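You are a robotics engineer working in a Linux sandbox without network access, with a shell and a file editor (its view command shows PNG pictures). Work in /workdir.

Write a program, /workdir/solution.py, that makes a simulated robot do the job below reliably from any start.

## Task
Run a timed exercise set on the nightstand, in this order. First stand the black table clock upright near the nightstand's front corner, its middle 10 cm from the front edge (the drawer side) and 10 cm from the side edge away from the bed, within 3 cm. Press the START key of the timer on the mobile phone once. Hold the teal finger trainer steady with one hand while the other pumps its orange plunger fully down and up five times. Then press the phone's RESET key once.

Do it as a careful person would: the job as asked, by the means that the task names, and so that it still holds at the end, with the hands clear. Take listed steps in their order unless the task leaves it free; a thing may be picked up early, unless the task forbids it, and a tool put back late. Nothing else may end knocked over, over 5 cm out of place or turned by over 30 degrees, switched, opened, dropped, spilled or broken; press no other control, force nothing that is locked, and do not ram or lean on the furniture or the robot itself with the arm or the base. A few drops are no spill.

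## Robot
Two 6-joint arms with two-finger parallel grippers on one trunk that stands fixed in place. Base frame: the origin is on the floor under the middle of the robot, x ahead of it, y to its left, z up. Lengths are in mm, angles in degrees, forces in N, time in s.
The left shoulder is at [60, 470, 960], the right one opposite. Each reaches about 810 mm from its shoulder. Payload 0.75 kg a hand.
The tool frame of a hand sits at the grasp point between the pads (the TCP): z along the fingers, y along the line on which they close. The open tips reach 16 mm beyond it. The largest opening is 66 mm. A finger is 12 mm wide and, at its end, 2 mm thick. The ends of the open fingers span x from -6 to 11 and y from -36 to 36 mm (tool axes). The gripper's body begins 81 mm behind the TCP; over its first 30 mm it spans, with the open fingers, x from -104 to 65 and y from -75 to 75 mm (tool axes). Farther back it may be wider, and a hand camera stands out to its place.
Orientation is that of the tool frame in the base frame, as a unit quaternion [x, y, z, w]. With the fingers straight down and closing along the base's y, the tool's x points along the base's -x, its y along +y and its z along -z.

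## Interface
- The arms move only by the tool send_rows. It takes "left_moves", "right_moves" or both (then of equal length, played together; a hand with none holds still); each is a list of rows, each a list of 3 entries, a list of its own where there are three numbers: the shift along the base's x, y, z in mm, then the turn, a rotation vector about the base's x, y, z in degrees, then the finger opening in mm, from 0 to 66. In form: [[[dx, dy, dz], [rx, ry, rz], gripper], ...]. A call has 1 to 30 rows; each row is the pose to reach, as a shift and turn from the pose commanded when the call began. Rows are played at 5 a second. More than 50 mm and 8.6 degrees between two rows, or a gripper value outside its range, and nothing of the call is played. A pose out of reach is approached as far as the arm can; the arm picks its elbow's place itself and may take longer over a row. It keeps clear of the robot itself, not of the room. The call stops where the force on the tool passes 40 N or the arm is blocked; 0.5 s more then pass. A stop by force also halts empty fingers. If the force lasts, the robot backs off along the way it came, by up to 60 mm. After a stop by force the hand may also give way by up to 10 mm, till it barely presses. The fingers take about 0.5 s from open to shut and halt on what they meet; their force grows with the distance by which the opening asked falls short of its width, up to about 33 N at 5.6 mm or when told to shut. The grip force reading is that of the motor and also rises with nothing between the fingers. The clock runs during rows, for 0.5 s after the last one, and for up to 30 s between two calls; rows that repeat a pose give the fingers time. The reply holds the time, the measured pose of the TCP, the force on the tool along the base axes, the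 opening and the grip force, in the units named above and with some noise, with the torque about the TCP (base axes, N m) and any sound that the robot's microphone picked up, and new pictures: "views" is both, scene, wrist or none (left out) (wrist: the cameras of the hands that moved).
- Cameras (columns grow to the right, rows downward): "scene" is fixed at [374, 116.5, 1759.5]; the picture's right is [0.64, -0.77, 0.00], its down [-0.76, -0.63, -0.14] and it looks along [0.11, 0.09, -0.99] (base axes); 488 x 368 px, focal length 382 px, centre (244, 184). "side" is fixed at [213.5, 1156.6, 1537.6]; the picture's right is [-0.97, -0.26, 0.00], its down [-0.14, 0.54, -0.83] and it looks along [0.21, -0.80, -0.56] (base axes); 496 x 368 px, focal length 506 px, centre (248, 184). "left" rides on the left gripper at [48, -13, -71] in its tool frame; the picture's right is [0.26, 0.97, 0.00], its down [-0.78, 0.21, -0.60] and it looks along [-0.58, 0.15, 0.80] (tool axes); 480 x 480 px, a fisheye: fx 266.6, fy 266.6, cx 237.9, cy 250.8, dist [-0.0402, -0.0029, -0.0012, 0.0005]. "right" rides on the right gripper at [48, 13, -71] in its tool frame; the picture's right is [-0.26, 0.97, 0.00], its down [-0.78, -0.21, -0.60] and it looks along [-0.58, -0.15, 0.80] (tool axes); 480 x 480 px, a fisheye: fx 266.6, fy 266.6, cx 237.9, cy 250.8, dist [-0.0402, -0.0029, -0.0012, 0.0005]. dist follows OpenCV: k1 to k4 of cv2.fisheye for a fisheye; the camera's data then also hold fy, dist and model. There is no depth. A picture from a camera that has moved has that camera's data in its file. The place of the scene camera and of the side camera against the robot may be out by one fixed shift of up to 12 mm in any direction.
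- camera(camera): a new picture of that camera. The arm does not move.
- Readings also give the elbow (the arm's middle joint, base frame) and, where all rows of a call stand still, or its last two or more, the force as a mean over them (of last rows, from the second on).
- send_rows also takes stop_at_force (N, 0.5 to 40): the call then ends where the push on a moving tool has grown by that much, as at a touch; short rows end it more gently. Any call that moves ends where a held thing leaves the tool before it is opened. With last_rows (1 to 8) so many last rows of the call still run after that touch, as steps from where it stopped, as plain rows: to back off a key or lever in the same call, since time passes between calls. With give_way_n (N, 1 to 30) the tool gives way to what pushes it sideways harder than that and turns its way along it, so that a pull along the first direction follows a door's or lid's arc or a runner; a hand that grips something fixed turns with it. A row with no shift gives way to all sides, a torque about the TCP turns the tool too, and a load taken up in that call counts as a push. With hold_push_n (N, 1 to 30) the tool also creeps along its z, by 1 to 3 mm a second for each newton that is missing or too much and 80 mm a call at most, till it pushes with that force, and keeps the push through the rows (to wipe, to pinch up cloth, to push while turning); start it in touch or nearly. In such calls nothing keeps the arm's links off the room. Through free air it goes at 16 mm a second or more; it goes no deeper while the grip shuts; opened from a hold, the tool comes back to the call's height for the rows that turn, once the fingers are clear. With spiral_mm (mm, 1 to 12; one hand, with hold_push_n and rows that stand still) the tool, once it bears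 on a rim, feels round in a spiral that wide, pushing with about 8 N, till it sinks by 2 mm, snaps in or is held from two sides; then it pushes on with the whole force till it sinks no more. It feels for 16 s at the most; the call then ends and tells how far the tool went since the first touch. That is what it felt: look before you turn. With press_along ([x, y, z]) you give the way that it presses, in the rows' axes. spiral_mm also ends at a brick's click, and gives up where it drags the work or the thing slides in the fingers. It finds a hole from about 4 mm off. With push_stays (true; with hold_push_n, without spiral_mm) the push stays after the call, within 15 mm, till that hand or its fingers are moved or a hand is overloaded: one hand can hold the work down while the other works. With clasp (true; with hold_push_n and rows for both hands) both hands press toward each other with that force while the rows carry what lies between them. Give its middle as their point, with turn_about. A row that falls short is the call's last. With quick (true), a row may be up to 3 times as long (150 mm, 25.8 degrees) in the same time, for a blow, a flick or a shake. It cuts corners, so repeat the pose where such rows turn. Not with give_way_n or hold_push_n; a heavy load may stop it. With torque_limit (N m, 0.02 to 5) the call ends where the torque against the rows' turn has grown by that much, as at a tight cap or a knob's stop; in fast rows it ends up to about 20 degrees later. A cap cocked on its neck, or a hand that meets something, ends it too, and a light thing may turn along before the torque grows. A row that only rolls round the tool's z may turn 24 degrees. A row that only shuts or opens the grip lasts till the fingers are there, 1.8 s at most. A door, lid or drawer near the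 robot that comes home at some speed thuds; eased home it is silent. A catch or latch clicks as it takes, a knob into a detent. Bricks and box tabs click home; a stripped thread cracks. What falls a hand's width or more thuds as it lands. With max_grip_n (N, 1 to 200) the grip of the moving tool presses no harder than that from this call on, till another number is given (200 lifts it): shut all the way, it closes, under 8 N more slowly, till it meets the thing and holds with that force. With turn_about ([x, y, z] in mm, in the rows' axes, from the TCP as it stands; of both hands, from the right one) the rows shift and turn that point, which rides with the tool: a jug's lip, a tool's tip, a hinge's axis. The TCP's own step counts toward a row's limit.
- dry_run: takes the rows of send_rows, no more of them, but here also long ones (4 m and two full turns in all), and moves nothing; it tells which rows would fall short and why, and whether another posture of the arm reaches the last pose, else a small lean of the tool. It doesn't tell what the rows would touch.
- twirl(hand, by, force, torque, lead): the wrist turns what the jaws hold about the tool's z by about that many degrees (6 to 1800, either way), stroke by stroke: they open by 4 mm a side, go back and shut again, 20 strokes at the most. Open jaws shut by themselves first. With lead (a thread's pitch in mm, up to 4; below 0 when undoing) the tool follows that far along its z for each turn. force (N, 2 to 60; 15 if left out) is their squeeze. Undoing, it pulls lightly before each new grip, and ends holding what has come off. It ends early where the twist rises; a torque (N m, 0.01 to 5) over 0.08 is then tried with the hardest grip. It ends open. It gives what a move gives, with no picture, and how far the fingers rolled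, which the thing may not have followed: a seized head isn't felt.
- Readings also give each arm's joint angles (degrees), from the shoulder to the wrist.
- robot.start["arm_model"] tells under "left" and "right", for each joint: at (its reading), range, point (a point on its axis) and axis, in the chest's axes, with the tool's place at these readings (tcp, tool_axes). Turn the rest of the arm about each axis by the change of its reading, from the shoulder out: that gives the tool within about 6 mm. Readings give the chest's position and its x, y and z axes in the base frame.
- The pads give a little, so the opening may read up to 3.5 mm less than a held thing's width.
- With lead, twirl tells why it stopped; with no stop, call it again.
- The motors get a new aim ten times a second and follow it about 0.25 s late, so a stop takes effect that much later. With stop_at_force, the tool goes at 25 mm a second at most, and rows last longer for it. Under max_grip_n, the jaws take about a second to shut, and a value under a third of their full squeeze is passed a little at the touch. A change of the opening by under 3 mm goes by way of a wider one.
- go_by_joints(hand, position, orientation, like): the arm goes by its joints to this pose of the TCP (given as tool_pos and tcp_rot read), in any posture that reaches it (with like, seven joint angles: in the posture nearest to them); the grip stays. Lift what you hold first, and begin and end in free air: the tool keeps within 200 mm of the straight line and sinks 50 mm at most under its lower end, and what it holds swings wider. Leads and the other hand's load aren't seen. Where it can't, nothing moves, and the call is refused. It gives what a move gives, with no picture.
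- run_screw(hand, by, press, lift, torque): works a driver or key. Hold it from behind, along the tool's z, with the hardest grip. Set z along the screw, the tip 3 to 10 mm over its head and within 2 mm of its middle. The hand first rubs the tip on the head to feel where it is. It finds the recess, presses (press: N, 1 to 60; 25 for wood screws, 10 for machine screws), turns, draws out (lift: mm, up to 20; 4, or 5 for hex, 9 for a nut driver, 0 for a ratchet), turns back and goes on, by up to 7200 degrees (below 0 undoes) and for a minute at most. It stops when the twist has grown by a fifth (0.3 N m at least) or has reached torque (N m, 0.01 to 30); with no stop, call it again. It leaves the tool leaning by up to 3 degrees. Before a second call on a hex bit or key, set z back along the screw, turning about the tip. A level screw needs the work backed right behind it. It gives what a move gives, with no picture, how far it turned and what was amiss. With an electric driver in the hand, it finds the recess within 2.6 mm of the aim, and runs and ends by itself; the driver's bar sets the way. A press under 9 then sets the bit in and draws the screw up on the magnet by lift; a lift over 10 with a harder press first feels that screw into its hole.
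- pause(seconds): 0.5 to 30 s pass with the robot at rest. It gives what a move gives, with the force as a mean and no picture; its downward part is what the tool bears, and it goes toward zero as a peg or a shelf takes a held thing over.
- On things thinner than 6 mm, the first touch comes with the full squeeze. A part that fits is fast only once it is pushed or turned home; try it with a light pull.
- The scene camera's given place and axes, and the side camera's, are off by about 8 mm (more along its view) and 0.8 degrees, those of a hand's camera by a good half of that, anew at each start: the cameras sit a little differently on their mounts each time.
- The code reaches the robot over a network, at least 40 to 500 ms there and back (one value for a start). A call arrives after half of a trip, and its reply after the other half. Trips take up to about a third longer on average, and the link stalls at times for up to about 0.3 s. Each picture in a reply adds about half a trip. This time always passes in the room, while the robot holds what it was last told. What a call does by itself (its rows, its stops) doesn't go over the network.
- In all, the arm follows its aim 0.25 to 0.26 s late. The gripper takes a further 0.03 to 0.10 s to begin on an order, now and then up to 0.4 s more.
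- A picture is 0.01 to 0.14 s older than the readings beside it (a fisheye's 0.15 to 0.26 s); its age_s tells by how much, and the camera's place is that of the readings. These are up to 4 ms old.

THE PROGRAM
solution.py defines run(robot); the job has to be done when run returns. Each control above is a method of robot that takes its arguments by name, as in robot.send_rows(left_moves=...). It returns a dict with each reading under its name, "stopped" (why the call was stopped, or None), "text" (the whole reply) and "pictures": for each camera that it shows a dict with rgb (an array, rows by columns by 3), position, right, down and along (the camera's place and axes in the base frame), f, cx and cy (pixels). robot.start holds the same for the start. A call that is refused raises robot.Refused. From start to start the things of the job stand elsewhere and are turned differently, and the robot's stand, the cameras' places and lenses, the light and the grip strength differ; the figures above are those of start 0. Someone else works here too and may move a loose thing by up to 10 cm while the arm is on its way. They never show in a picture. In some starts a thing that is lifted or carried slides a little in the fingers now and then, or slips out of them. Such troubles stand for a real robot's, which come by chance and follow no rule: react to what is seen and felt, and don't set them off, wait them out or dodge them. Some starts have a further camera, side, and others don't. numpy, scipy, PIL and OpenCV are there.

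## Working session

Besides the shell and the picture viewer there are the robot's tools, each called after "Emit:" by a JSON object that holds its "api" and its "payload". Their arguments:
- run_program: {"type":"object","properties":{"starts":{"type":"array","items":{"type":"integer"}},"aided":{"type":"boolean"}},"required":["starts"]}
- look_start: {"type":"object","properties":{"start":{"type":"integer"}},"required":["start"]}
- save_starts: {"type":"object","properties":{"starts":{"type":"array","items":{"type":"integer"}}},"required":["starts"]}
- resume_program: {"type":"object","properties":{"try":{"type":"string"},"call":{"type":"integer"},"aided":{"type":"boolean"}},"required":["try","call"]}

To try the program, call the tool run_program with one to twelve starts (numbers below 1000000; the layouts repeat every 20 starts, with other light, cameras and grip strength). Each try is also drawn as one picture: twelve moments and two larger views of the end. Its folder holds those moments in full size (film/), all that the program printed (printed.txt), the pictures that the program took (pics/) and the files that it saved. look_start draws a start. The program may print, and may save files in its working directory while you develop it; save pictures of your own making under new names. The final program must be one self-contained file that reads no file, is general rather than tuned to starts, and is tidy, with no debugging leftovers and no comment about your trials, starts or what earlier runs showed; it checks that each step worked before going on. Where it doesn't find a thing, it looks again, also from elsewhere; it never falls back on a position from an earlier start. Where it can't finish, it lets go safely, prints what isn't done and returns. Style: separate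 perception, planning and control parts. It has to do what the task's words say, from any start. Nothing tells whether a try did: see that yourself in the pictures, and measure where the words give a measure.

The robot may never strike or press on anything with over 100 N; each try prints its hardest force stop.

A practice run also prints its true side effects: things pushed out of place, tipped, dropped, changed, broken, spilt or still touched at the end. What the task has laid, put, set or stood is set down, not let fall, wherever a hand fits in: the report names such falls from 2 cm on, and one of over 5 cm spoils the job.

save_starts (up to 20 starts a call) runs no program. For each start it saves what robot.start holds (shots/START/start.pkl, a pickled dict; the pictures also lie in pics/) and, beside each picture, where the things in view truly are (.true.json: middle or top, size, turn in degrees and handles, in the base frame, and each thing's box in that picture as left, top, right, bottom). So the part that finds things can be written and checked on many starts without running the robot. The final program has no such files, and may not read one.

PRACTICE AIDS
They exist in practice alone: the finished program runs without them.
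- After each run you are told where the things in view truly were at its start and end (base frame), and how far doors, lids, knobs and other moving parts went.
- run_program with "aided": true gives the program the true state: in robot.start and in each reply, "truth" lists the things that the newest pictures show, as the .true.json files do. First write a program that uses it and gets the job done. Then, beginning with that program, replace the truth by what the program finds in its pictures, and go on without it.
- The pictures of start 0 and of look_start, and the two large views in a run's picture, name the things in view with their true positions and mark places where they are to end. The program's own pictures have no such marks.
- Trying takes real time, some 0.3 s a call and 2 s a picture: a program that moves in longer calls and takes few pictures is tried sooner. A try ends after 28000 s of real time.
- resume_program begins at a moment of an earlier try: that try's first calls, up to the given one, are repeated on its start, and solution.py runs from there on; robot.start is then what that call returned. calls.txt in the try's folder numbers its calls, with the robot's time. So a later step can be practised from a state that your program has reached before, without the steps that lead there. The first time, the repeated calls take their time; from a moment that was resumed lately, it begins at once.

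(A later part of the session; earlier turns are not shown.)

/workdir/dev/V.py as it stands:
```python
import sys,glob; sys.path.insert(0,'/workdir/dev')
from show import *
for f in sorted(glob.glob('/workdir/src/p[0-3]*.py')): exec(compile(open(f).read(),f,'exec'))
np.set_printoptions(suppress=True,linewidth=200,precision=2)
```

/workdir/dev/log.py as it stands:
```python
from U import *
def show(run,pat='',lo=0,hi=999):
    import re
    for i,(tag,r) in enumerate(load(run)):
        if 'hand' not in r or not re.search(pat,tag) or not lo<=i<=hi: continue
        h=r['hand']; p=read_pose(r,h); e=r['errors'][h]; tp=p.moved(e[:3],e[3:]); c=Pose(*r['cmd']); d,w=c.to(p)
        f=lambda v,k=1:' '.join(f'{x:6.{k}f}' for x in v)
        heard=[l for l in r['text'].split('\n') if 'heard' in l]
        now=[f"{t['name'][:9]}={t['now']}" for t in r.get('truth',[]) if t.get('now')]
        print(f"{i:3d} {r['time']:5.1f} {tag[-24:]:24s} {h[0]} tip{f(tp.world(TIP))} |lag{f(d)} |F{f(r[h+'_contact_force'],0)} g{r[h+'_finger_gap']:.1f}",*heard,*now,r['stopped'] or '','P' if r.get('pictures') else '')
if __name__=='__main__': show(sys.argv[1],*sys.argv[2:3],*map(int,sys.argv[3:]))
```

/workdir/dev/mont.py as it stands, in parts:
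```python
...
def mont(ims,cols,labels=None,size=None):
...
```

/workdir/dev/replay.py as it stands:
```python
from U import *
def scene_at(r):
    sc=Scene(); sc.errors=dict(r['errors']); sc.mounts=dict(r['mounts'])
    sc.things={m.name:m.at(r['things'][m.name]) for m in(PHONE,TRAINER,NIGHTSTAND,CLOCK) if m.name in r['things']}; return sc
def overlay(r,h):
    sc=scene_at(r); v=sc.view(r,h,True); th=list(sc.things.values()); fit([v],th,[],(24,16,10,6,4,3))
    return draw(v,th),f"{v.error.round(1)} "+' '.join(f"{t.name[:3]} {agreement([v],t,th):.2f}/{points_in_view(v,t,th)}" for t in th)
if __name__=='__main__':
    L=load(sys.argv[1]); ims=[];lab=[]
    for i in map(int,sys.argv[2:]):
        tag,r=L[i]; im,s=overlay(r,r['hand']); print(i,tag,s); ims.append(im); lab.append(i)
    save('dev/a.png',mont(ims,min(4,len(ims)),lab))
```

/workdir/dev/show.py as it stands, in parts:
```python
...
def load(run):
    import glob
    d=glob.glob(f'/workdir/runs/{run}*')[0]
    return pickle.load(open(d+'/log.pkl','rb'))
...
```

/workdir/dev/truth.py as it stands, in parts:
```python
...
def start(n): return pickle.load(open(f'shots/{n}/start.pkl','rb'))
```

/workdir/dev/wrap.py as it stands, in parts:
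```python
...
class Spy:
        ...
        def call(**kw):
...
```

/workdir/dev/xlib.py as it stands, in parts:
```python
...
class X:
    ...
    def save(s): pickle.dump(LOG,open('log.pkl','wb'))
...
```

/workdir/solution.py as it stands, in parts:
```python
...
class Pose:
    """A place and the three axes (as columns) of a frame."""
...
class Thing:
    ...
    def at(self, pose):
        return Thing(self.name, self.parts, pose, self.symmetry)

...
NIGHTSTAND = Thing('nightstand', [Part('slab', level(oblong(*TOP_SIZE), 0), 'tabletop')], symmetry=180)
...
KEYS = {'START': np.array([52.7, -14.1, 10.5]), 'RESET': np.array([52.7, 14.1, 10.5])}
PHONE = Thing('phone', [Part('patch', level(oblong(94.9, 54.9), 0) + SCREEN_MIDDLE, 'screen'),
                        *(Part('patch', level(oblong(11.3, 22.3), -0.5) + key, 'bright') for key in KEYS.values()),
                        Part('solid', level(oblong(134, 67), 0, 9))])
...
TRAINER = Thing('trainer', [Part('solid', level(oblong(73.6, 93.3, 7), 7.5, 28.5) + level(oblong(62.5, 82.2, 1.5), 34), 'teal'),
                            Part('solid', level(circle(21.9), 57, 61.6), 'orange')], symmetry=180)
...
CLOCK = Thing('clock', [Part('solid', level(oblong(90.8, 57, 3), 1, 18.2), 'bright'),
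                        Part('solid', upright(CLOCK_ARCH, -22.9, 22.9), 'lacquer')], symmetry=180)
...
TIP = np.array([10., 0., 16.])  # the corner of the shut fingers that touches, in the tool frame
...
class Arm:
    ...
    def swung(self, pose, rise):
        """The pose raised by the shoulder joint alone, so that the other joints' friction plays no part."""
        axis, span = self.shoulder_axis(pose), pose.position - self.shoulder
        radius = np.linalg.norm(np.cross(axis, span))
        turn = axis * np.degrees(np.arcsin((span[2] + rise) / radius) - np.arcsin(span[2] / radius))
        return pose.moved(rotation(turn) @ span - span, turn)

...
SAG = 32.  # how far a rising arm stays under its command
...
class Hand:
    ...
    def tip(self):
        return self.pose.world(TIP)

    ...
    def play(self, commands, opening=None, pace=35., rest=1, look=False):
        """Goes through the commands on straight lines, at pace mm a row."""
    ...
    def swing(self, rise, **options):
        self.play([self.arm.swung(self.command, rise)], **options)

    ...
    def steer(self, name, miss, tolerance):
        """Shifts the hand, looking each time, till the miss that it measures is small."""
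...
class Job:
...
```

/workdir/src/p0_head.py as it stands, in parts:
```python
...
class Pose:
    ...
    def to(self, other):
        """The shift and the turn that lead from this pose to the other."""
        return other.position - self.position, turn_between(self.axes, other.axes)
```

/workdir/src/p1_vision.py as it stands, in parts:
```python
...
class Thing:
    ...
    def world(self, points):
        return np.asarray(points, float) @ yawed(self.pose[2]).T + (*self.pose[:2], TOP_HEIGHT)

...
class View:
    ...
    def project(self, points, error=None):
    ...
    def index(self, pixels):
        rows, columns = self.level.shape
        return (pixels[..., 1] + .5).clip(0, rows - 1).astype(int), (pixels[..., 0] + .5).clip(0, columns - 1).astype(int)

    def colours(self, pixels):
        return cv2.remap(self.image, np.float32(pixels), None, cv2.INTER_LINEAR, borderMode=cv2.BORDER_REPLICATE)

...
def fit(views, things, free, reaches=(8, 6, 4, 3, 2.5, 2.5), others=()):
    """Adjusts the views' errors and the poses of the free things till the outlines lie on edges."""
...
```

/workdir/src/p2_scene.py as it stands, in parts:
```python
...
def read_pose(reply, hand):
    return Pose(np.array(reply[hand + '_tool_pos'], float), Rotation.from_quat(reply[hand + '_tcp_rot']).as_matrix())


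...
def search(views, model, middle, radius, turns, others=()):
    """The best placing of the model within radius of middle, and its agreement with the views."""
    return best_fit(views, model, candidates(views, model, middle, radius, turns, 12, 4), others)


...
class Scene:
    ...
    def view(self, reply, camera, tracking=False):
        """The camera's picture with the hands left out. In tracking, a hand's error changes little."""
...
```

View /workdir/dev/a.png

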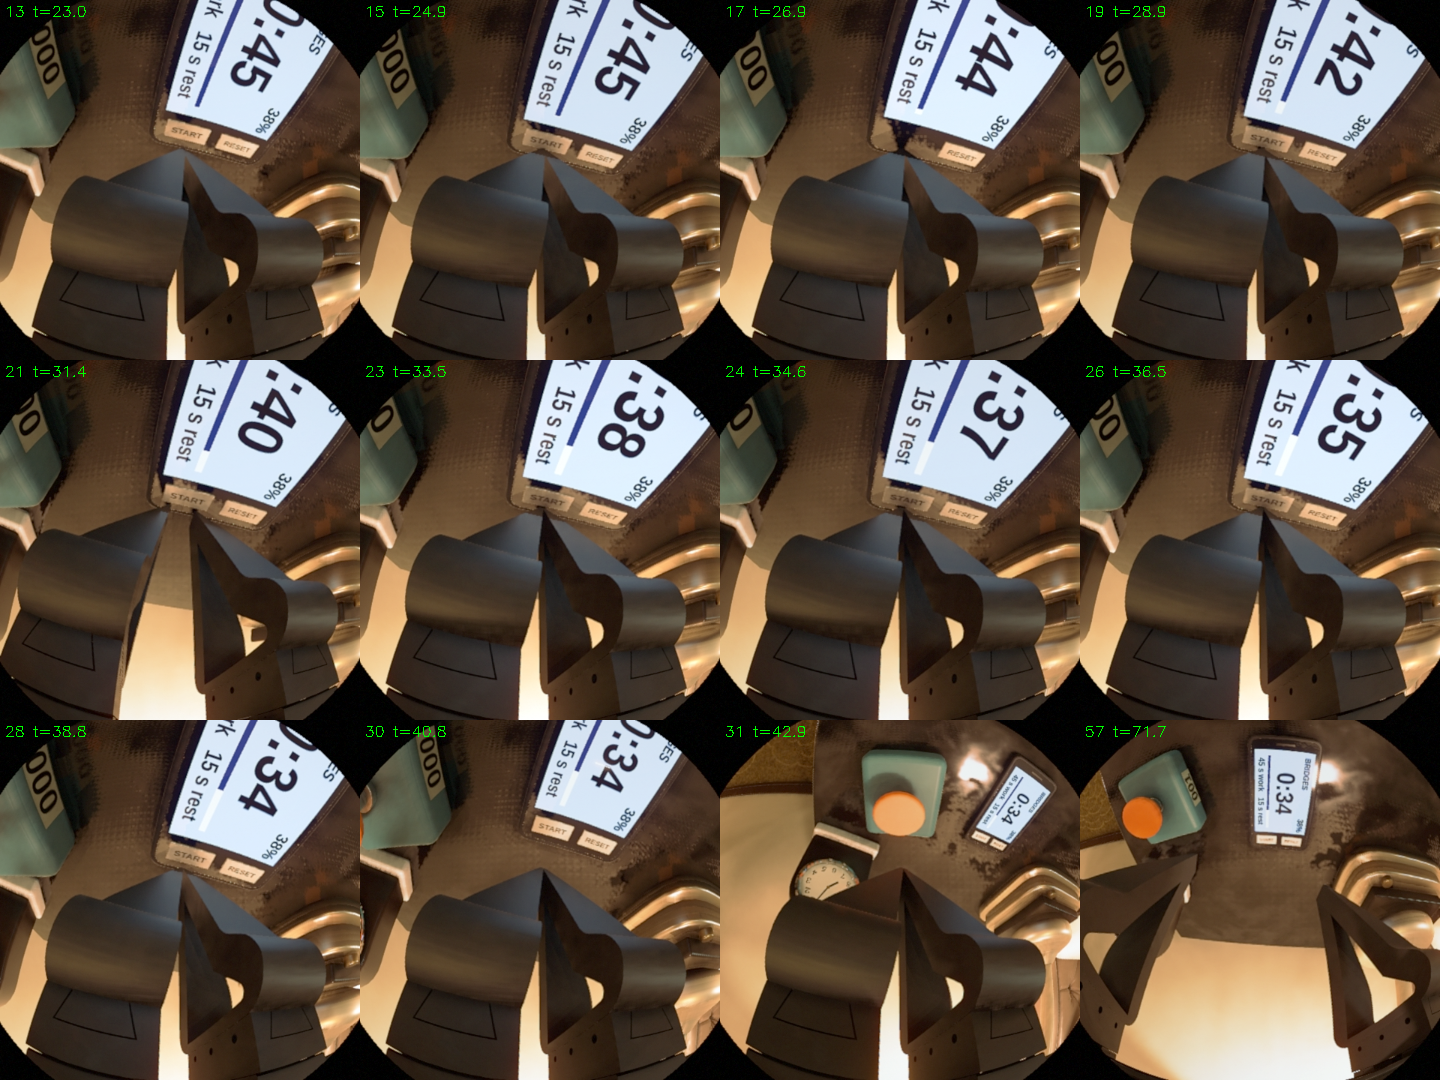

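```bash
cd /workdir && cat > dev/resume.py <<'E'

def resumed(robot, run, call):
    """Rebuilds the job's state at a logged call."""
    L = pickle.load(open(f'/workdir/runs/{run}/log.pkl', 'rb'))
    r = L[call][1]
    robot.start.setdefault('arm_model', L[0][1]['arm_model'])
    robot.start['arm_model'] = L[0][1]['arm_model']; robot.start['pictures'] = L[0][1]['pictures']
    job = Job(robot)
    job.scene.errors = dict(r['errors']); job.scene.mounts = dict(r['mounts'])
    job.scene.things = {m.name: m.at(r['things'][m.name]) for m in (PHONE, TRAINER, NIGHTSTAND, CLOCK) if m.name in r['things']}
    for tag, q in L[1:call + 1]:
        if 'hand' in q:
            hand = getattr(job, q['hand']); hand.command = Pose(*q['cmd']); hand.opening = q['kw'][q['hand'] + '_moves'][-1][2]
    return job
E
cat > dev/e1.py <<'E'
def _run(robot):
    job = resumed(robot, '010_start0', 35)
    Job.exp = exp; job.exp()
def exp(self):
    h = self.left
    h.swing(-26, pace=10)
    for k in range(12):
        h.swing(-2, rest=1, look=k % 2 == 1)
    h.play([h.command], rest=10, look=True)
    for k in range(10):
        h.swing(6, rest=1, look=k % 2 == 1)
    h.swing(20, rest=10, look=True)
    for depth in (14, 14, 8, 20):
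        h.swing(-SAG - 4, rest=2)
        h.swing(-(h.tip[2] - 745.5 - 2), pace=10, rest=2)
        h.swing(-depth, rest=2)
        h.swing(h.lag + SAG + 25, rest=2, look=True)
        h.play([h.command], rest=10, look=True)
E
cat src/p*.py dev/wrap.py dev/resume.py dev/e1.py > solution.py
```

```text
(no output)
```

Emit:
{"api": "resume_program", "payload": {"try": "010_start0", "call": 35, "aided": true}}

```text
start 0: the program ran to its end; ended at 148 s after 45 calls; force stops 0; side effects: none; picture: runs/011_start0/film.png
truly, at the start (base frame, mm): table clock middle [538.0, -73.0, 802.0], turned -149.0 degrees; nightstand top top [559.0, 262.0, 735.0], turned -135.0 degrees; phone start key middle [600.0, 101.0, 745.0], slid to -0.0 (shut 0.0, open 1.0); finger press trainer middle [503.0, 47.0, 752.0], turned -123.0 degrees; trainer plunger middle [503.0, 47.0, 788.0], slid to -0.0 (shut 0.0, open 15.0); phone reset key middle [620.0, 121.0, 745.0], slid to -0.0 (shut 0.0, open 1.0); mobile phone middle [573.0, 148.0, 740.0], turned -45.0 degrees; bedside lamp switch middle [709.0, 197.0, 782.0], slid to -0.0 (shut 0.0, open 4.0); bedside lamp middle [799.0, 177.0, 1132.0], turned -135.0 degrees
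truly, at the end (base frame, mm): table clock middle [411.0, 132.0, 802.0], turned -140.0 degrees; nightstand top top [559.0, 262.0, 735.0], turned -135.0 degrees; phone start key middle [602.0, 100.0, 745.0], slid to -0.0 (shut 0.0, open 1.0); finger press trainer middle [503.0, 47.0, 752.0], turned -123.0 degrees; trainer plunger middle [503.0, 47.0, 788.0], slid to -0.0 (shut 0.0, open 15.0); phone reset key middle [621.0, 120.0, 745.0], slid to -0.0 (shut 0.0, open 1.0); mobile phone middle [574.0, 147.0, 740.0], turned -45.0 degrees; bedside lamp switch middle [709.0, 197.0, 782.0], slid to -0.0 (shut 0.0, open 4.0); top nightstand drawer middle [622.0, 218.0, 600.0], slid to 0.0 (shut 0.0, open 330.0); bedside lamp middle [799.0, 177.0, 1132.0], turned -135.0 degrees
truly, parts that move: phone start key slides from 0 (shut) to 1 (open) mm: -0 at the start, -0 to 1 on the way, -0 at the end; trainer plunger slides from 0 (shut) to 15 (open) mm: -0 at the start, -0 to -0 on the way, -0 at the end; phone reset key slides from 0 (shut) to 1 (open) mm: -0 at the start, -0 to -0 on the way, -0 at the end; bedside lamp switch slides from 0 (shut) to 4 (open) mm: -0 at the start, -0 to -0 on the way, -0 at the end; top nightstand drawer slides from 0 (shut) to 330 (open) mm: 0 at the start, 0 to 0 on the way, 0 at the end
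```

```bash
cd /workdir && cat runs/011_start0/printed.txt; python dev/log.py 011 | sed 's/exp\/swing *//' | cut -c1-150; cat > dev/screen.py <<'E'
from replay import *
def screen(r,h='left',res=.45):
    sc=scene_at(r); v=sc.view(r,h,True); th=list(sc.things.values()); fit([v],th,[],(24,16,10,6,4,3)); fit([v],th,[sc.things['phone']],(6,4,3))
    x,y=np.meshgrid(np.arange(-70,70,res),np.arange(36,-36,-res)); P=sc.things['phone'].world(np.stack([x,y,0*x+9.5],-1))
    return v.colours(v.project(P)).clip(0,255).astype(np.uint8)
if __name__=='__main__':
    import re
    L=load(sys.argv[1]); pat=sys.argv[2] if len(sys.argv)>2 else ''; ims=[];lab=[]
    for i,(tag,r) in enumerate(L):
        if 'left' in r.get('pictures',{}) and 'phone' in r.get('things',{}) and re.search(pat,tag) and 'time' in r:
            ims.append(screen(r)); lab.append(f"{i} t={r['time']}")
    save('dev/a.png',mont(ims,4,lab))
E
python dev/screen.py 011
```

```text
  1  78.1 _run/l tip 601.5  103.0  751.7 |lag  -1.6    2.8    1.9 |F    -9      6      4 g0.0  
  2  79.2 _run/l tip 601.2  102.6  750.6 |lag  -1.3    2.1    2.8 |F    -3      2      5 g0.0  
  3  80.3 _run/l tip 599.9  103.6  747.0 |lag  -2.0    2.7    1.2 |F   -15      9      4 g0.0  P
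  4  81.6 _run/l tip 600.0  103.6  746.8 |lag  -1.5    2.3    3.0 |F   -10      8      6 g0.0 phone sta=0.2  
  5  82.7 _run/l tip 599.8  103.6  745.7 |lag  -1.2    2.0    3.9 |F   -15     10      6 g0.0 heard: click phone sta=1.0  P
  6  84.0 _run/l tip 599.9  103.6  745.6 |lag  -0.6    1.7    5.8 |F   -10      8      8 g0.0 phone sta=1.0  
  7  85.1 _run/l tip 600.2  103.3  745.5 |lag   0.2    1.0    7.7 |F   -18     13     10 g0.0 phone sta=1.0  P
  8  86.4 _run/l tip 600.3  103.2  745.4 |lag   0.9    0.6    9.6 |F    -7      4     10 g0.0 phone sta=1.0  
  9  87.5 _run/l tip 600.7  103.0  745.5 |lag   1.8    0.0   11.7 |F     2     -0     10 g0.0 phone sta=1.0  P
 10  88.7 _run/l tip 601.1  102.9  745.3 |lag   2.6   -0.4   13.5 |F     2     -1     12 g0.0 phone sta=1.0  
 11  89.9 _run/l tip 601.3  102.6  745.3 |lag   3.3   -0.9   15.5 |F    -5      4     13 g0.0 phone sta=1.0  P
 12  91.1 _run/l tip 601.3  102.5  745.3 |lag   3.9   -1.5   17.5 |F    -5      3     14 g0.0 phone sta=1.0  
 13  92.3 _run/l tip 601.4  102.4  745.3 |lag   4.5   -1.9   19.5 |F    -2      4     15 g0.0 phone sta=1.0  P
 14  95.3 _run/exp                 l tip 601.7  102.2  745.3 |lag   4.7   -2.1   19.5 |F    -2      4     14 g0.0 phone sta=1.0  P
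 15  96.5 _run/l tip 601.5  102.2  745.6 |lag   3.0   -1.1   13.8 |F   -12      8     10 g0.0 phone sta=1.0  
 16  97.7 _run/l tip 601.5  102.2  745.6 |lag   1.4   -0.1    7.8 |F     3     -1      7 g0.0 phone sta=1.0  P
 17  98.9 _run/l tip 601.6  102.1  745.5 |lag   0.0    0.9    1.7 |F    14     -9      5 g0.0 phone sta=1.0  
 18 100.0 _run/l tip 601.5  102.1  745.8 |lag  -1.5    1.9   -4.0 |F     1     -1      4 g0.0 phone sta=1.0  P
 19 101.3 _run/l tip 601.4  102.3  745.8 |lag  -3.0    3.1  -10.0 |F     1      1     -0 g0.0 phone sta=1.0  
 20 102.4 _run/l tip 601.4  102.3  745.9 |lag  -4.4    4.0  -15.9 |F    16    -10     -4 g0.0 phone sta=1.0  P
 21 103.7 _run/l tip 600.5  102.3  746.0 |lag  -6.5    4.8  -21.8 |F    13     -7     -4 g0.0 heard: click phone sta=1.0  
 22 104.8 _run/l tip 600.5  102.2  746.4 |lag  -7.7    5.5  -27.4 |F     9     -6     -8 g0.0 phone sta=0.6  P
 23 106.0 _run/l tip 601.2  101.9  749.5 |lag  -8.3    6.2  -30.3 |F    13     -8    -11 g0.0  
 24 107.2 _run/l tip 602.9  100.5  755.6 |lag  -7.9    5.7  -30.2 |F    15    -10     -8 g0.0  P
 25 110.2 _run/l tip 607.2   97.2  777.2 |lag  -7.6    5.1  -28.6 |F    21    -14     -8 g0.0  P
 26 111.8 _run/l tip 605.0   98.1  771.1 |lag  -3.0    1.3    1.3 |F   -16     12      4 g0.0  
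 27 113.6 _run/l tip 599.6  101.7  747.5 |lag  -2.4    0.9    1.3 |F    -7      4      6 g0.0  
 28 114.9 _run/l tip 599.9  101.9  745.3 |lag   1.4   -1.4   13.1 |F   -19     14     13 g0.0 heard: click, click phone sta=1.0  
 29 116.7 _run/l tip 606.0   97.6  770.7 |lag  -8.1    5.0  -31.6 |F     3     -3     -8 g0.0  P
 30 119.7 _run/exp                 l tip 606.3   97.1  772.6 |lag  -7.8    4.5  -29.7 |F     6     -4     -8 g0.0  P
 31 121.4 _run/l tip 605.3   97.7  769.5 |lag  -1.8    0.4    3.2 |F     3     -2      6 g0.0  
 32 123.1 _run/l tip 599.7  102.0  746.9 |lag  -1.9    0.9    2.6 |F     1      0      7 g0.0 phone sta=0.1  
 33 124.4 _run/l tip 599.7  102.0  745.4 |lag   1.6   -1.6   15.1 |F   -15     12     15 g0.0 heard: click, click phone sta=1.0  
 34 126.2 _run/l tip 605.1   97.5  768.6 |lag  -8.9    4.9  -33.8 |F     3     -1     -9 g0.0  P
 35 129.2 _run/exp                 l tip 605.8   96.8  770.7 |lag  -8.3    4.3  -31.7 |F     6     -5     -8 g0.0  P
 36 130.9 _run/l tip 604.9   97.4  768.1 |lag  -2.3    0.2    1.7 |F    -6      3      5 g0.0  
 37 132.6 _run/l tip 599.6  101.1  747.1 |lag  -2.4    0.2    1.3 |F   -11      8      5 g0.0  
 38 133.9 _run/l tip 599.4  101.3  745.6 |lag  -0.6   -1.0    7.8 |F   -14      9      8 g0.0 heard: click, click phone sta=1.0  
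 39 135.4 _run/l tip 605.0   97.1  770.4 |lag  -9.1    4.5  -32.2 |F    -1     -0     -9 g0.0  P
 40 138.5 _run/exp                 l tip 605.9   96.5  772.7 |lag  -8.3    4.0  -29.9 |F     2     -2     -8 g0.0  P
 41 140.1 _run/l tip 605.6   96.6  769.5 |lag  -1.6   -0.7    2.9 |F     1     -1      5 g0.0  
 42 141.9 _run/l tip 599.6  100.9  746.6 |lag  -2.0   -0.1    2.0 |F    -9      6      6 g0.0 phone sta=0.2  
 43 143.2 _run/l tip 599.7  101.4  745.2 |lag   3.1   -3.2   20.6 |F    -6      4     15 g0.0 heard: click, click phone sta=1.0  
 44 144.9 _run/l tip 605.9   97.8  770.2 |lag  -8.0    5.2  -32.0 |F     7     -5     -9 g0.0  P
 45 148.0 _run/exp                 l tip 607.0   98.1  772.1 |lag  -7.0    5.5  -30.1 |F     8     -7     -8 g0.0  P
```

View /workdir/dev/a.png

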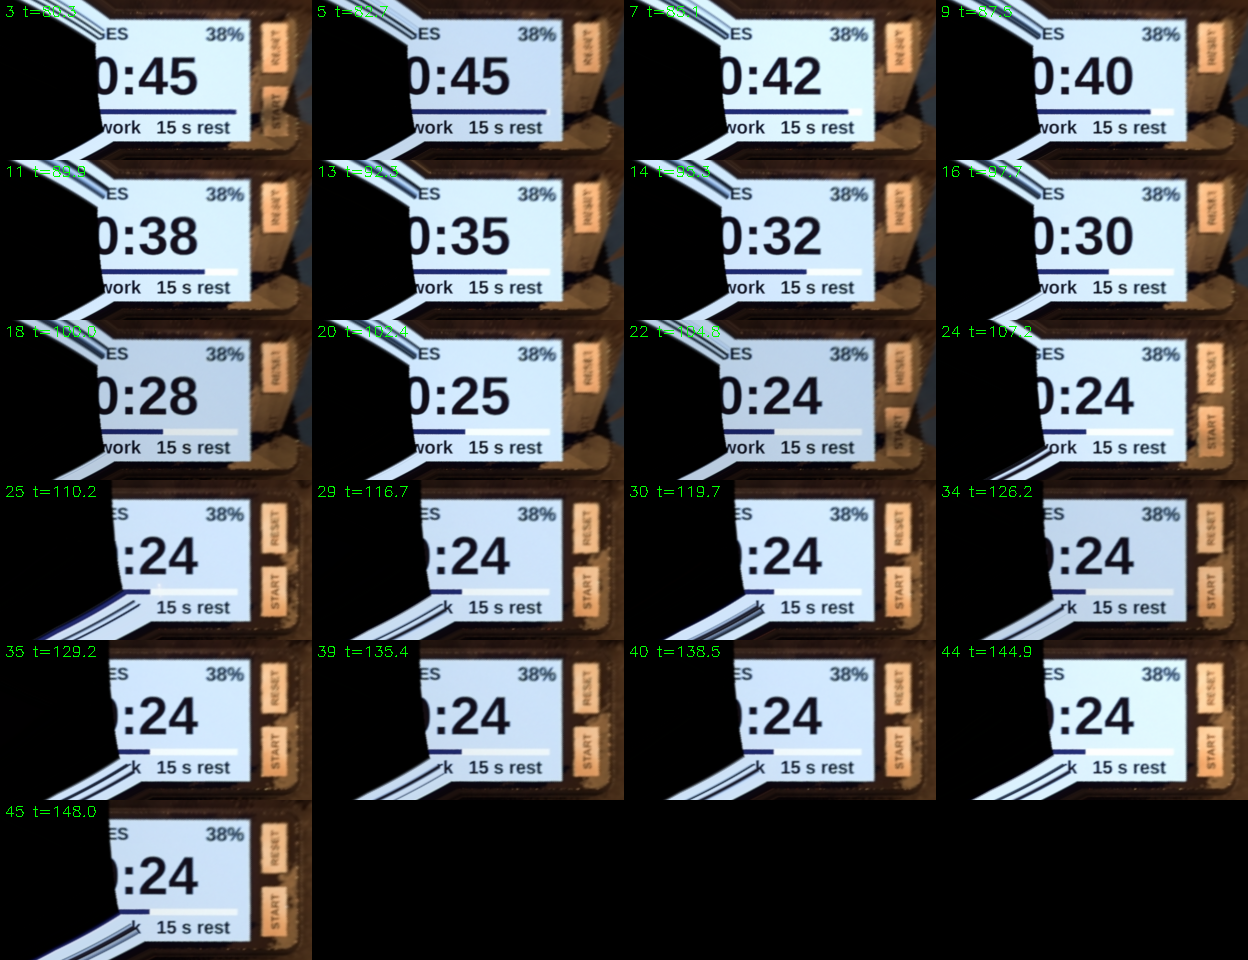

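```bash
cd /workdir && cat > dev/bar.py <<'E'
from replay import *
def bar(r,h='left'):
    sc=scene_at(r); v=sc.view(r,h,True); th=list(sc.things.values()); fit([v],th,[],(24,16,10,6,4,3)); fit([v],th,[sc.things['phone']],(6,4,3))
    x,y=np.meshgrid(np.arange(-50,40,.1),np.array([-14.6,-14.2,-13.8,-10.,-9.5])); P=sc.things['phone'].world(np.stack([x,y,0*x+9.5],-1))
    px=v.project(P); c=v.colours(px)[...,1]; ok=(v.usable[v.index(px)]>0).all(0)
    dark=(c[:3].mean(0)<0.6*np.percentile(c[3:][:,ok],80))&ok
    return x[0][dark].max() if dark.any() else np.nan, x[0][ok].min()
if __name__=='__main__':
    import re
    L=load(sys.argv[1]); pat=sys.argv[2] if len(sys.argv)>2 else ''
    for i,(tag,r) in enumerate(L):
        if 'left' in r.get('pictures',{}) and 'phone' in r.get('things',{}) and re.search(pat,tag) and 'time' in r:
            print(i,r['time'],'%.1f (from %.0f)'%bar(r),end=' | ')
E
python dev/bar.py 010 press_key; echo; python dev/bar.py 011
```

```text
33 72.1 34.6 (from -47) | 34 74.9 36.1 (from -16) | 35 76.4 36.1 (from -12) | 38 81.0 35.9 (from -10) | 72 148.1 34.7 (from -33) | 73 150.9 36.0 (from -0) | 74 152.4 36.1 (from 4) | 75 154.0 36.0 (from 3) | 78 158.6 36.1 (from 4) | 
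3 80.3 36.0 (from -23) | 5 82.7 35.2 (from -23) | 7 85.1 30.7 (from -23) | 9 87.5 26.3 (from -22) | 11 89.9 21.8 (from -22) | 13 92.3 17.5 (from -22) | 14 95.3 11.9 (from -22) | 16 97.7 7.5 (from -22) | 18 100.0 3.1 (from -22) | 20 102.4 -1.3 (from -22) | 22 104.8 -2.6 (from -23) | 24 107.2 -2.7 (from -19) | 25 110.2 -2.7 (from -12) | 29 116.7 -2.8 (from -14) | 30 119.7 -2.7 (from -13) | 34 126.2 -2.9 (from -15) | 35 129.2 -2.9 (from -14) | 39 135.4 -2.9 (from -15) | 40 138.5 -3.0 (from -13) | 44 144.9 -3.0 (from -15) | 45 148.0 -3.0 (from -14) | 
```

```bash
cd /workdir && cat > dev/ekey.py <<'E'
def digits(job):
    h = job.left; v = job.scene.view(h.reply, 'left', True); th = [t.at(t.pose) for t in job.scene.things.values()]
    fit([v], th, [], (10, 6, 4, 3)); ph = [t for t in th if t.name == 'phone'][0]; fit([v], th, [ph], (4, 3))
    x, y = np.meshgrid(np.arange(4, 38, .5), np.arange(14, -16, -.5))
    c = v.colours(v.project(ph.world(np.stack([x, y, 0 * x + 9.5], -1))))[..., 1]
    return c / np.percentile(c, 80)
def running(job):
    h = job.left; a = digits(job); h.play([h.command], rest=2, look=True); b = digits(job)
    return (abs(a - b) > .45).sum()
def trials(job, methods):
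    h = job.left; state = False
    for name, press, release in methods:
        h.swing(-SAG - 4, rest=1)
        h.steer_now = True
        h.play([h.command], look=True)
        h.steer('phone', lambda: (job.scene.things['phone'].world(KEYS['START']) - h.arm.swung(h.pose, 745.5 - h.tip[2]).world(TIP)) * (1, 1, 0), 2.5)
        h.clicks = 0; press(h); a = h.clicks; lag = h.lag; tip = h.tip
        h.clicks = 0; release(h); b = h.clicks
        n = running(job); now = n > 12
        print(f'{name:14s} clicks {a} {b} lag {lag:.1f} z {tip[2]:.1f} diff {n} toggled {now != state}', 'OK' if a + b == 1 and now != state else 'BAD')
        state = now
def ramp(step, depth, gap=2):
    def press(h):
        h.swing(-(h.tip[2] - 746.5 - gap), pace=10, rest=1)
        n = int(round((depth + gap) / step))
        h.play([h.arm.swung(h.command, -step * k) for k in range(1, n + 1)], pace=100, rest=1)
    return press
def lift(pace):
    return lambda h: h.swing(h.lag + SAG + 28, pace=pace, rest=1, look=True)
E
cat > dev/e1.py <<'E'
def _run(robot):
    job = resumed(robot, '010_start0', 35)
    Job.exp = exp; job.exp()
def exp(self):
    self.left.swing(SAG + 4)
    trials(self, [(f'ramp{s}', ramp(s, 9), lift(45)) for s in (.5, 1, 2, 3.7)] * 4)
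E
cat src/p*.py dev/wrap.py dev/resume.py dev/ekey.py dev/e1.py > solution.py
```

```text
(no output)
```

Emit:
{"api": "resume_program", "payload": {"try": "010_start0", "call": 35, "aided": true}}

```text
start 0: the program ran to its end; ended at 245 s after 99 calls; force stops 0; side effects: none; picture: runs/012_start0/film.png
truly, at the start (base frame, mm): table clock middle [538.0, -73.0, 802.0], turned -149.0 degrees; nightstand top top [559.0, 262.0, 735.0], turned -135.0 degrees; phone start key middle [600.0, 101.0, 745.0], slid to -0.0 (shut 0.0, open 1.0); finger press trainer middle [503.0, 47.0, 752.0], turned -123.0 degrees; trainer plunger middle [503.0, 47.0, 788.0], slid to -0.0 (shut 0.0, open 15.0); phone reset key middle [620.0, 121.0, 745.0], slid to -0.0 (shut 0.0, open 1.0); mobile phone middle [573.0, 148.0, 740.0], turned -45.0 degrees; bedside lamp switch middle [709.0, 197.0, 782.0], slid to -0.0 (shut 0.0, open 4.0); bedside lamp middle [799.0, 177.0, 1132.0], turned -135.0 degrees
truly, at the end (base frame, mm): table clock middle [411.0, 132.0, 802.0], turned -140.0 degrees; nightstand top top [559.0, 262.0, 735.0], turned -135.0 degrees; phone start key middle [601.0, 101.0, 745.0], slid to -0.0 (shut 0.0, open 1.0); finger press trainer middle [503.0, 47.0, 752.0], turned -123.0 degrees; trainer plunger middle [503.0, 47.0, 788.0], slid to -0.0 (shut 0.0, open 15.0); phone reset key middle [621.0, 120.0, 745.0], slid to -0.0 (shut 0.0, open 1.0); mobile phone middle [574.0, 148.0, 740.0], turned -45.0 degrees; bedside lamp switch middle [709.0, 197.0, 782.0], slid to -0.0 (shut 0.0, open 4.0); top nightstand drawer middle [622.0, 218.0, 600.0], slid to 0.0 (shut 0.0, open 330.0); bedside lamp middle [799.0, 177.0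, 1132.0], turned -135.0 degrees
truly, parts that move: phone start key slides from 0 (shut) to 1 (open) mm: -0 at the start, -0 to 1 on the way, -0 at the end; trainer plunger slides from 0 (shut) to 15 (open) mm: -0 at the start, -0 to -0 on the way, -0 at the end; phone reset key slides from 0 (shut) to 1 (open) mm: -0 at the start, -0 to -0 on the way, -0 at the end; bedside lamp switch slides from 0 (shut) to 4 (open) mm: -0 at the start, -0 to -0 on the way, -0 at the end; top nightstand drawer slides from 0 (shut) to 330 (open) mm: 0 at the start, 0 to 0 on the way, 0 at the end
ramp0.5        clicks 2 0 lag 8.4 z 745.2 diff 0 toggled False BAD
ramp1          clicks 2 0 lag 7.6 z 745.3 diff 0 toggled False BAD
ramp2          clicks 2 0 lag 10.4 z 745.3 diff 0 toggled False BAD
ramp3.7        clicks 1 0 lag 10.0 z 745.6 diff 303 toggled True OK
ramp0.5        clicks 1 0 lag 9.0 z 745.6 diff 0 toggled True OK
ramp1          clicks 2 0 lag 6.3 z 745.7 diff 0 toggled False BAD
ramp2          clicks 2 0 lag 10.0 z 745.5 diff 0 toggled False BAD
ramp3.7        clicks 1 0 lag 7.5 z 745.7 diff 476 toggled True OK
ramp0.5        clicks 1 0 lag 9.3 z 745.6 diff 0 toggled True OK
ramp1          clicks 1 0 lag 10.0 z 745.5 diff 89 toggled True OK
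ramp2          clicks 2 0 lag 12.0 z 745.6 diff 437 toggled False BAD
ramp3.7        clicks 1 0 lag 9.8 z 745.3 diff 0 toggled True OK
ramp0.5        clicks 1 0 lag 9.1 z 745.6 diff 0 toggled False BAD
ramp1          clicks 1 0 lag 9.1 z 745.5 diff 0 toggled False BAD
ramp2          clicks 2 0 lag 12.7 z 745.5 diff 0 toggled False BAD
ramp3.7        clicks 1 0 lag 9.3 z 745.7 diff 589 toggled True OK
```

```bash
cd /workdir && cat runs/012_start0/printed.txt
```

```text
ramp0.5        clicks 2 0 lag 8.4 z 745.2 diff 0 toggled False BAD
ramp1          clicks 2 0 lag 7.6 z 745.3 diff 0 toggled False BAD
ramp2          clicks 2 0 lag 10.4 z 745.3 diff 0 toggled False BAD
ramp3.7        clicks 1 0 lag 10.0 z 745.6 diff 303 toggled True OK
ramp0.5        clicks 1 0 lag 9.0 z 745.6 diff 0 toggled True OK
ramp1          clicks 2 0 lag 6.3 z 745.7 diff 0 toggled False BAD
ramp2          clicks 2 0 lag 10.0 z 745.5 diff 0 toggled False BAD
ramp3.7        clicks 1 0 lag 7.5 z 745.7 diff 476 toggled True OK
ramp0.5        clicks 1 0 lag 9.3 z 745.6 diff 0 toggled True OK
ramp1          clicks 1 0 lag 10.0 z 745.5 diff 89 toggled True OK
ramp2          clicks 2 0 lag 12.0 z 745.6 diff 437 toggled False BAD
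ramp3.7        clicks 1 0 lag 9.8 z 745.3 diff 0 toggled True OK
ramp0.5        clicks 1 0 lag 9.1 z 745.6 diff 0 toggled False BAD
ramp1          clicks 1 0 lag 9.1 z 745.5 diff 0 toggled False BAD
ramp2          clicks 2 0 lag 12.7 z 745.5 diff 0 toggled False BAD
ramp3.7        clicks 1 0 lag 9.3 z 745.7 diff 589 toggled True OK
```

```bash
cd /workdir && python dev/bar.py 012 running; echo; python dev/log.py 012 press | cut -c1-9,34-150; python - <<'E'
import sys; sys.path.insert(0,'dev')
from U import *
L=load('012')
for i,(tag,r) in enumerate(L):
    if 'heard' in r and r['heard']: print(i,repr(r['heard']),{k:v for k,v in r.items() if k not in('text','truth','pictures','kw','things','errors','mounts','cmd') and not k.startswith(('left','right','chest'))}); break
r=L[4][1]; print(read_pose(r,'left').axes, r['errors']['left'])
E
```

```text
7 90.2 33.4 (from -12) | 13 100.9 33.4 (from -10) | 20 111.7 33.0 (from -12) | 26 120.5 26.2 (from -12) | 32 133.0 15.0 (from -13) | 38 143.1 14.4 (from -13) | 44 152.4 13.5 (from -11) | 50 161.2 7.0 (from -14) | 56 173.7 -4.4 (from -12) | 62 184.1 nan (from -13) | 68 193.4 nan (from -13) | 74 202.3 nan (from -12) | 80 214.9 nan (from -12) | 86 225.3 nan (from -13) | 92 234.6 nan (from -12) | 99 244.9 33.3 (from -13) | 
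  4  82.1g l tip 601.0  101.8  751.1 |lag  -1.6    1.6    3.3 |F     3     -2      5 g0.0  
  5  87.4  l tip 600.5  102.0  745.2 |lag   0.6   -0.0    8.4 |F    -1      1      7 g0.0 heard: click, click phone sta=1.0  
 10  94.6g l tip 601.7  100.9  752.1 |lag  -1.1    0.9    3.4 |F     3     -1      5 g0.0  
 11  97.7  l tip 599.9  101.9  745.3 |lag   0.0   -0.1    7.6 |F    -0      2      9 g0.0 heard: click, click phone sta=1.0  
 17 106.8g l tip 601.3  103.8  750.9 |lag  -1.9    0.5    4.0 |F     2     -2      4 g0.0  
 18 108.9  l tip 600.3  104.3  745.3 |lag   0.2   -1.0   10.4 |F   -14      8     11 g0.0 heard: click, click phone sta=1.0  
 23 116.1g l tip 602.3  104.4  750.3 |lag  -0.9    1.0    3.6 |F     3     -3      4 g0.0  
 24 117.6  l tip 600.8  105.1  745.6 |lag   0.4   -0.3   10.0 |F    -4      3      9 g0.0 heard: click phone sta=1.0  
 29 124.8g l tip 600.7  104.8  748.8 |lag  -2.9    1.6    1.2 |F   -11      6      6 g0.0  
 30 130.1  l tip 601.1  105.0  745.6 |lag   0.3   -0.2    9.0 |F     3     -2      9 g0.0 heard: click phone sta=1.0  
 35 137.1g l tip 601.8  103.8  751.9 |lag  -2.4    0.9    1.5 |F     3     -2      6 g0.0  
 36 140.2  l tip 599.9  105.2  745.7 |lag  -1.5    0.2    6.3 |F    -9      6      7 g0.0 heard: click, click phone sta=1.0  
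 41 147.5g l tip 602.0  104.1  751.3 |lag  -1.4    0.7    3.8 |F     0     -0      5 g0.0  
 42 149.6  l tip 600.4  105.2  745.5 |lag   0.1   -0.3   10.0 |F    -7      3     11 g0.0 heard: click, click phone sta=1.0  
 47 156.8g l tip 602.9  104.4  752.4 |lag  -0.9    1.3    3.1 |F     0      1      4 g0.0  
 48 158.4  l tip 601.3  105.8  745.7 |lag   0.3    0.7    7.5 |F   -19     13     10 g0.0 heard: click phone sta=1.0  
 53 165.5g l tip 599.7  103.7  748.6 |lag  -3.8    0.0    1.3 |F    -9      5      4 g0.0  
 54 170.9  l tip 599.4  104.4  745.6 |lag  -1.3   -1.1    9.3 |F    -4      2      9 g0.0 heard: click phone sta=1.0  
 59 178.1g l tip 599.6  104.5  748.9 |lag  -3.5    0.7    2.4 |F    -3      0      5 g0.0  
 60 181.2  l tip 600.1  105.3  745.5 |lag  -0.2   -0.4   10.0 |F   -10      5     10 g0.0 heard: click phone sta=1.0  
 65 188.5g l tip 600.4  105.2  747.0 |lag  -2.6    1.4    1.4 |F   -10      6      5 g0.0  
 66 190.6  l tip 600.7  104.9  745.6 |lag   0.7   -0.9   12.0 |F    -4      2     12 g0.0 heard: click, click phone sta=1.0  
 71 197.8g l tip 601.5  104.4  750.5 |lag  -1.8    1.0    3.9 |F    -7      5      4 g0.0  
 72 199.5  l tip 600.5  105.2  745.3 |lag  -0.0   -0.2    9.8 |F    -9      6     10 g0.0 heard: click phone sta=1.0  
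 77 206.7g l tip 602.3  105.0  750.3 |lag  -1.2    1.9    2.8 |F     3     -2      6 g0.0  
 78 212.0  l tip 601.1  105.7  745.6 |lag   0.4    0.7    9.1 |F    -6      4      9 g0.0 heard: click phone sta=1.0  
 83 219.3g l tip 601.9  105.4  748.2 |lag  -1.7    2.3    0.8 |F   -12      8      5 g0.0  
 84 222.4  l tip 601.6  105.2  745.5 |lag   0.8    0.3    9.1 |F    -0      1      8 g0.0 heard: click phone sta=1.0  
 89 229.7g l tip 600.0  104.8  747.0 |lag  -2.8    0.8    2.2 |F   -13      8      5 g0.0  
 90 231.8  l tip 601.2  104.7  745.5 |lag   1.3   -1.3   12.7 |F     0      1     11 g0.0 heard: click, click phone sta=1.0  
 96 240.6g l tip 600.7  102.8  748.9 |lag  -1.4    2.2    1.4 |F    -9      6      5 g0.0  
 97 242.1  l tip 600.1  103.2  745.7 |lag   0.8    0.8    9.3 |F   -11      9      9 g0.0 heard: click phone sta=1.0  
5 'click, click' {'stopped': None, 'time': 87.4, 'heard': 'click, click', 'hand': 'left'}
[[-0.7   0.56  0.45]
 [ 0.46  0.83 -0.32]
 [-0.55 -0.02 -0.84]] [-0.87  1.87 -2.51  1.49  1.36 -0.86]
```

```bash
cd /workdir && python - <<'E'
import sys; sys.path.insert(0,'dev')
from screen import *
L=load('012'); ims=[];lab=[]
for i in (73,74,76,79,80,82,85,86,88,91,92,94,98,99):
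    r=L[i][1]
    if 'left' in r.get('pictures',{}): ims.append(screen(r,res=.6)[:,80:]); lab.append(f"{i} {r['time']}")
save('dev/a.png',mont(ims,7,lab))
E
```

```text
(no output)
```

View /workdir/dev/a.png

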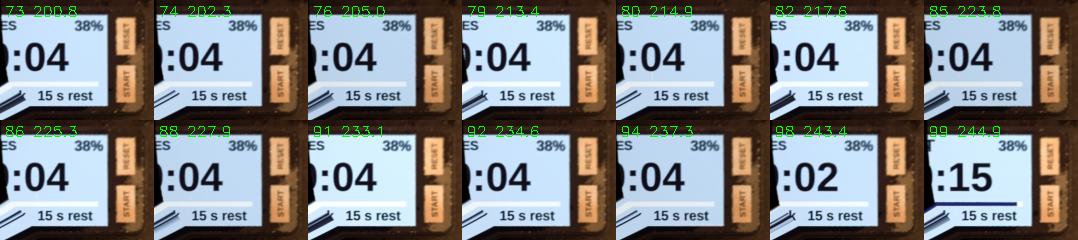

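```bash
cd /workdir && python - <<'E'
import sys; sys.path.insert(0,'dev')
from U import *
L=load('011')
for i in range(1,31):
    r=L[i][1]; c=Pose(*r['cmd']); p=read_pose(r,'left')
    print(i,r['left_joint angles'],r['left_elbow'],np.round(c.to(p)[1],2),r['left_wrist_torque'],r['left_gripper_force'],r.get('heard') or '')
E
cat dev/kin.py
```

```text
1 [33.9, 55.7, 0.0, 62.2, 2.2, 28.8, -2.0] [295.2, 311.2, 1081.2] [-0.47  0.11 -0.32] [-0.24, -0.25, 0.04] 25.9 
2 [33.9, 55.8, 0.0, 62.2, 2.2, 28.8, -1.9] [295.3, 312.8, 1078.1] [-0.53  0.1  -0.3 ] [-0.05, 0.11, 0.0] 26.1 
3 [33.9, 56.1, 0.0, 62.2, 2.2, 28.8, -1.9] [297.0, 311.4, 1080.2] [-0.45  0.28 -0.16] [-0.12, -0.36, -0.02] 26.1 
4 [33.9, 56.1, 0.0, 62.2, 2.2, 28.9, -1.9] [297.0, 311.4, 1080.2] [-0.54  0.14 -0.16] [0.08, 0.03, -0.04] 25.9 
5 [33.9, 56.2, 0.0, 62.1, 2.3, 28.8, -1.9] [292.7, 314.3, 1075.6] [-0.72  0.01 -0.29] [-0.11, -0.31, -0.02] 25.7 click
6 [33.9, 56.3, 0.0, 62.1, 2.3, 28.9, -1.9] [292.7, 314.3, 1075.6] [-0.78 -0.02 -0.3 ] [0.13, 0.12, -0.02] 25.8 
7 [33.9, 56.4, 0.0, 61.8, 2.3, 29.1, -1.9] [296.2, 313.7, 1075.9] [-0.88 -0.17 -0.3 ] [-0.23, -0.17, -0.03] 25.6 
8 [33.9, 56.4, 0.0, 61.7, 2.2, 29.2, -1.8] [296.2, 313.7, 1075.9] [-0.98 -0.31 -0.3 ] [0.14, 0.35, 0.01] 25.8 
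9 [33.9, 56.5, 0.0, 61.7, 2.2, 29.0, -1.8] [296.2, 313.7, 1075.9] [-1.01 -0.6  -0.26] [0.27, 0.44, -0.01] 25.1 
10 [34.0, 56.5, 0.0, 61.8, 2.2, 28.6, -1.8] [296.2, 313.7, 1075.9] [-1.21 -0.97 -0.17] [0.31, 0.52, 0.01] 25.2 
11 [33.9, 56.5, 0.0, 61.9, 2.5, 28.5, -2.0] [296.2, 313.7, 1075.9] [-1.65 -1.01 -0.15] [0.16, 0.07, -0.04] 25.8 
12 [34.0, 56.5, 0.0, 61.7, 1.9, 28.6, -1.4] [296.2, 313.7, 1075.9] [-1.47 -1.36 -0.05] [0.19, 0.39, 0.0] 26.1 
13 [34.0, 56.6, 0.0, 61.7, 1.8, 28.6, -1.3] [296.2, 313.7, 1075.9] [-1.57 -1.5  -0.05] [0.24, 0.44, 0.0] 25.2 
14 [34.0, 56.6, 0.0, 61.7, 1.7, 28.5, -1.3] [296.2, 313.7, 1075.9] [-1.6  -1.61 -0.04] [0.23, 0.42, 0.0] 25.6 
15 [34.0, 56.6, 0.0, 61.5, 1.7, 28.8, -1.3] [294.6, 310.8, 1075.6] [-1.23 -0.93 -0.03] [-0.22, -0.33, -0.01] 26.2 
16 [34.0, 56.6, 0.0, 61.5, 2.1, 28.8, -2.0] [295.6, 312.7, 1075.5] [-0.85 -0.56 -0.38] [0.2, 0.19, -0.02] 25.7 
17 [34.0, 56.6, 0.0, 61.6, 2.1, 28.7, -2.0] [295.6, 312.7, 1075.5] [-0.7  -0.23 -0.44] [0.25, 0.23, -0.05] 25.8 
18 [33.9, 56.6, 0.0, 61.5, 2.4, 28.9, -2.1] [294.7, 310.9, 1076.5] [-0.5   0.38 -0.34] [0.06, -0.08, -0.05] 25.7 
19 [34.0, 56.6, 0.0, 61.5, 2.3, 28.9, -2.0] [294.7, 310.9, 1076.5] [-0.1   0.78 -0.31] [-0.19, -0.17, 0.02] 26.5 
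20 [34.0, 56.6, 0.0, 61.5, 2.2, 28.9, -1.9] [294.7, 310.9, 1076.5] [ 0.19  1.21 -0.31] [0.04, 0.11, -0.03] 25.4 
21 [34.0, 56.5, 0.0, 61.5, 2.3, 29.2, -1.9] [294.7, 310.9, 1076.5] [ 0.59  1.98 -0.32] [0.23, 0.12, -0.03] 25.2 click
22 [34.0, 56.5, 0.0, 61.5, 2.0, 29.2, -1.7] [294.7, 310.9, 1076.5] [ 0.92  2.28 -0.17] [-0.23, -0.2, 0.01] 25.5 
23 [34.0, 56.2, 0.0, 61.5, 2.0, 29.3, -1.6] [292.6, 311.3, 1075.2] [ 1.04  2.5  -0.22] [-0.2, -0.24, -0.03] 25.9 
24 [34.0, 55.7, 0.0, 61.5, 2.2, 29.3, -1.6] [293.6, 311.7, 1080.0] [ 0.95  2.58 -0.14] [0.13, 0.07, -0.04] 26.0 
25 [34.0, 53.6, 0.0, 61.8, 2.0, 29.1, -1.5] [289.1, 316.5, 1090.1] [ 0.9   2.41 -0.07] [0.22, 0.28, 0.0] 25.7 
26 [34.0, 54.1, 0.0, 62.0, 2.4, 29.1, -2.1] [293.3, 316.3, 1086.0] [-0.44  0.31 -0.5 ] [-0.2, -0.31, -0.01] 26.1 
27 [34.0, 56.2, 0.0, 61.9, 2.5, 29.1, -2.1] [294.0, 311.2, 1074.5] [-0.58  0.32 -0.46] [0.24, 0.28, -0.02] 25.9 
28 [34.0, 56.5, 0.0, 61.8, 2.4, 28.9, -2.1] [296.5, 313.4, 1076.5] [-1.17 -0.72 -0.43] [-0.06, 0.02, 0.01] 26.0 click, click
29 [34.1, 54.3, 0.0, 61.6, 2.2, 29.2, -1.9] [290.1, 313.0, 1085.2] [ 1.11  2.5  -0.5 ] [-0.15, -0.32, -0.03] 26.1 
30 [34.1, 54.2, 0.0, 61.6, 2.2, 29.2, -1.9] [290.4, 316.2, 1086.9] [ 1.07  2.4  -0.49] [-0.11, -0.26, -0.04] 25.6 
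import numpy as np
from scipy.spatial.transform import Rotation as Rot
from scipy.optimize import least_squares
J=[0,1,3,4,5,6]
class Kin:
    def __init__(s,start,h):
        m=start['arm_model'][h]; c=np.array(start['chest position'])
        s.at=np.array(m['at'])[J]; s.ax=np.array(m['axis'])[J]; s.ax/=np.linalg.norm(s.ax,axis=1)[:,None]
        s.pt=np.array(m['point'])[J]+c; s.rng=np.array(m['range'])[J]
        s.p=np.array(m['tcp'])+c; s.R=Rot.from_matrix(np.array(m['tool_axes']).T).as_matrix()
    def fk(s,q,full=False):
        R=np.eye(3); t=np.zeros(3); A=[];P=[]
        for a,p,d in zip(s.ax,s.pt,np.radians(np.array(q)-s.at)):
            A.append(R@a);P.append(R@p+t)
            r=Rot.from_rotvec(a*d).as_matrix()
            t=t+R@(p-r@p); R=R@r
        if full: return R@s.p+t,R@s.R,np.array(A),np.array(P)
        return R@s.p+t,R@s.R
    def jac(s,q):
        p,R,A,P=s.fk(q,True)
        return np.vstack([np.cross(A,p-P).T,A.T])
    def ik(s,p,R,q0):
        def f(q):
            a,b=s.fk(q); return np.r_[a-p,200*Rot.from_matrix(b@R.T).as_rotvec()]
        r=least_squares(f,q0); return r.x,np.linalg.norm(r.fun)
```

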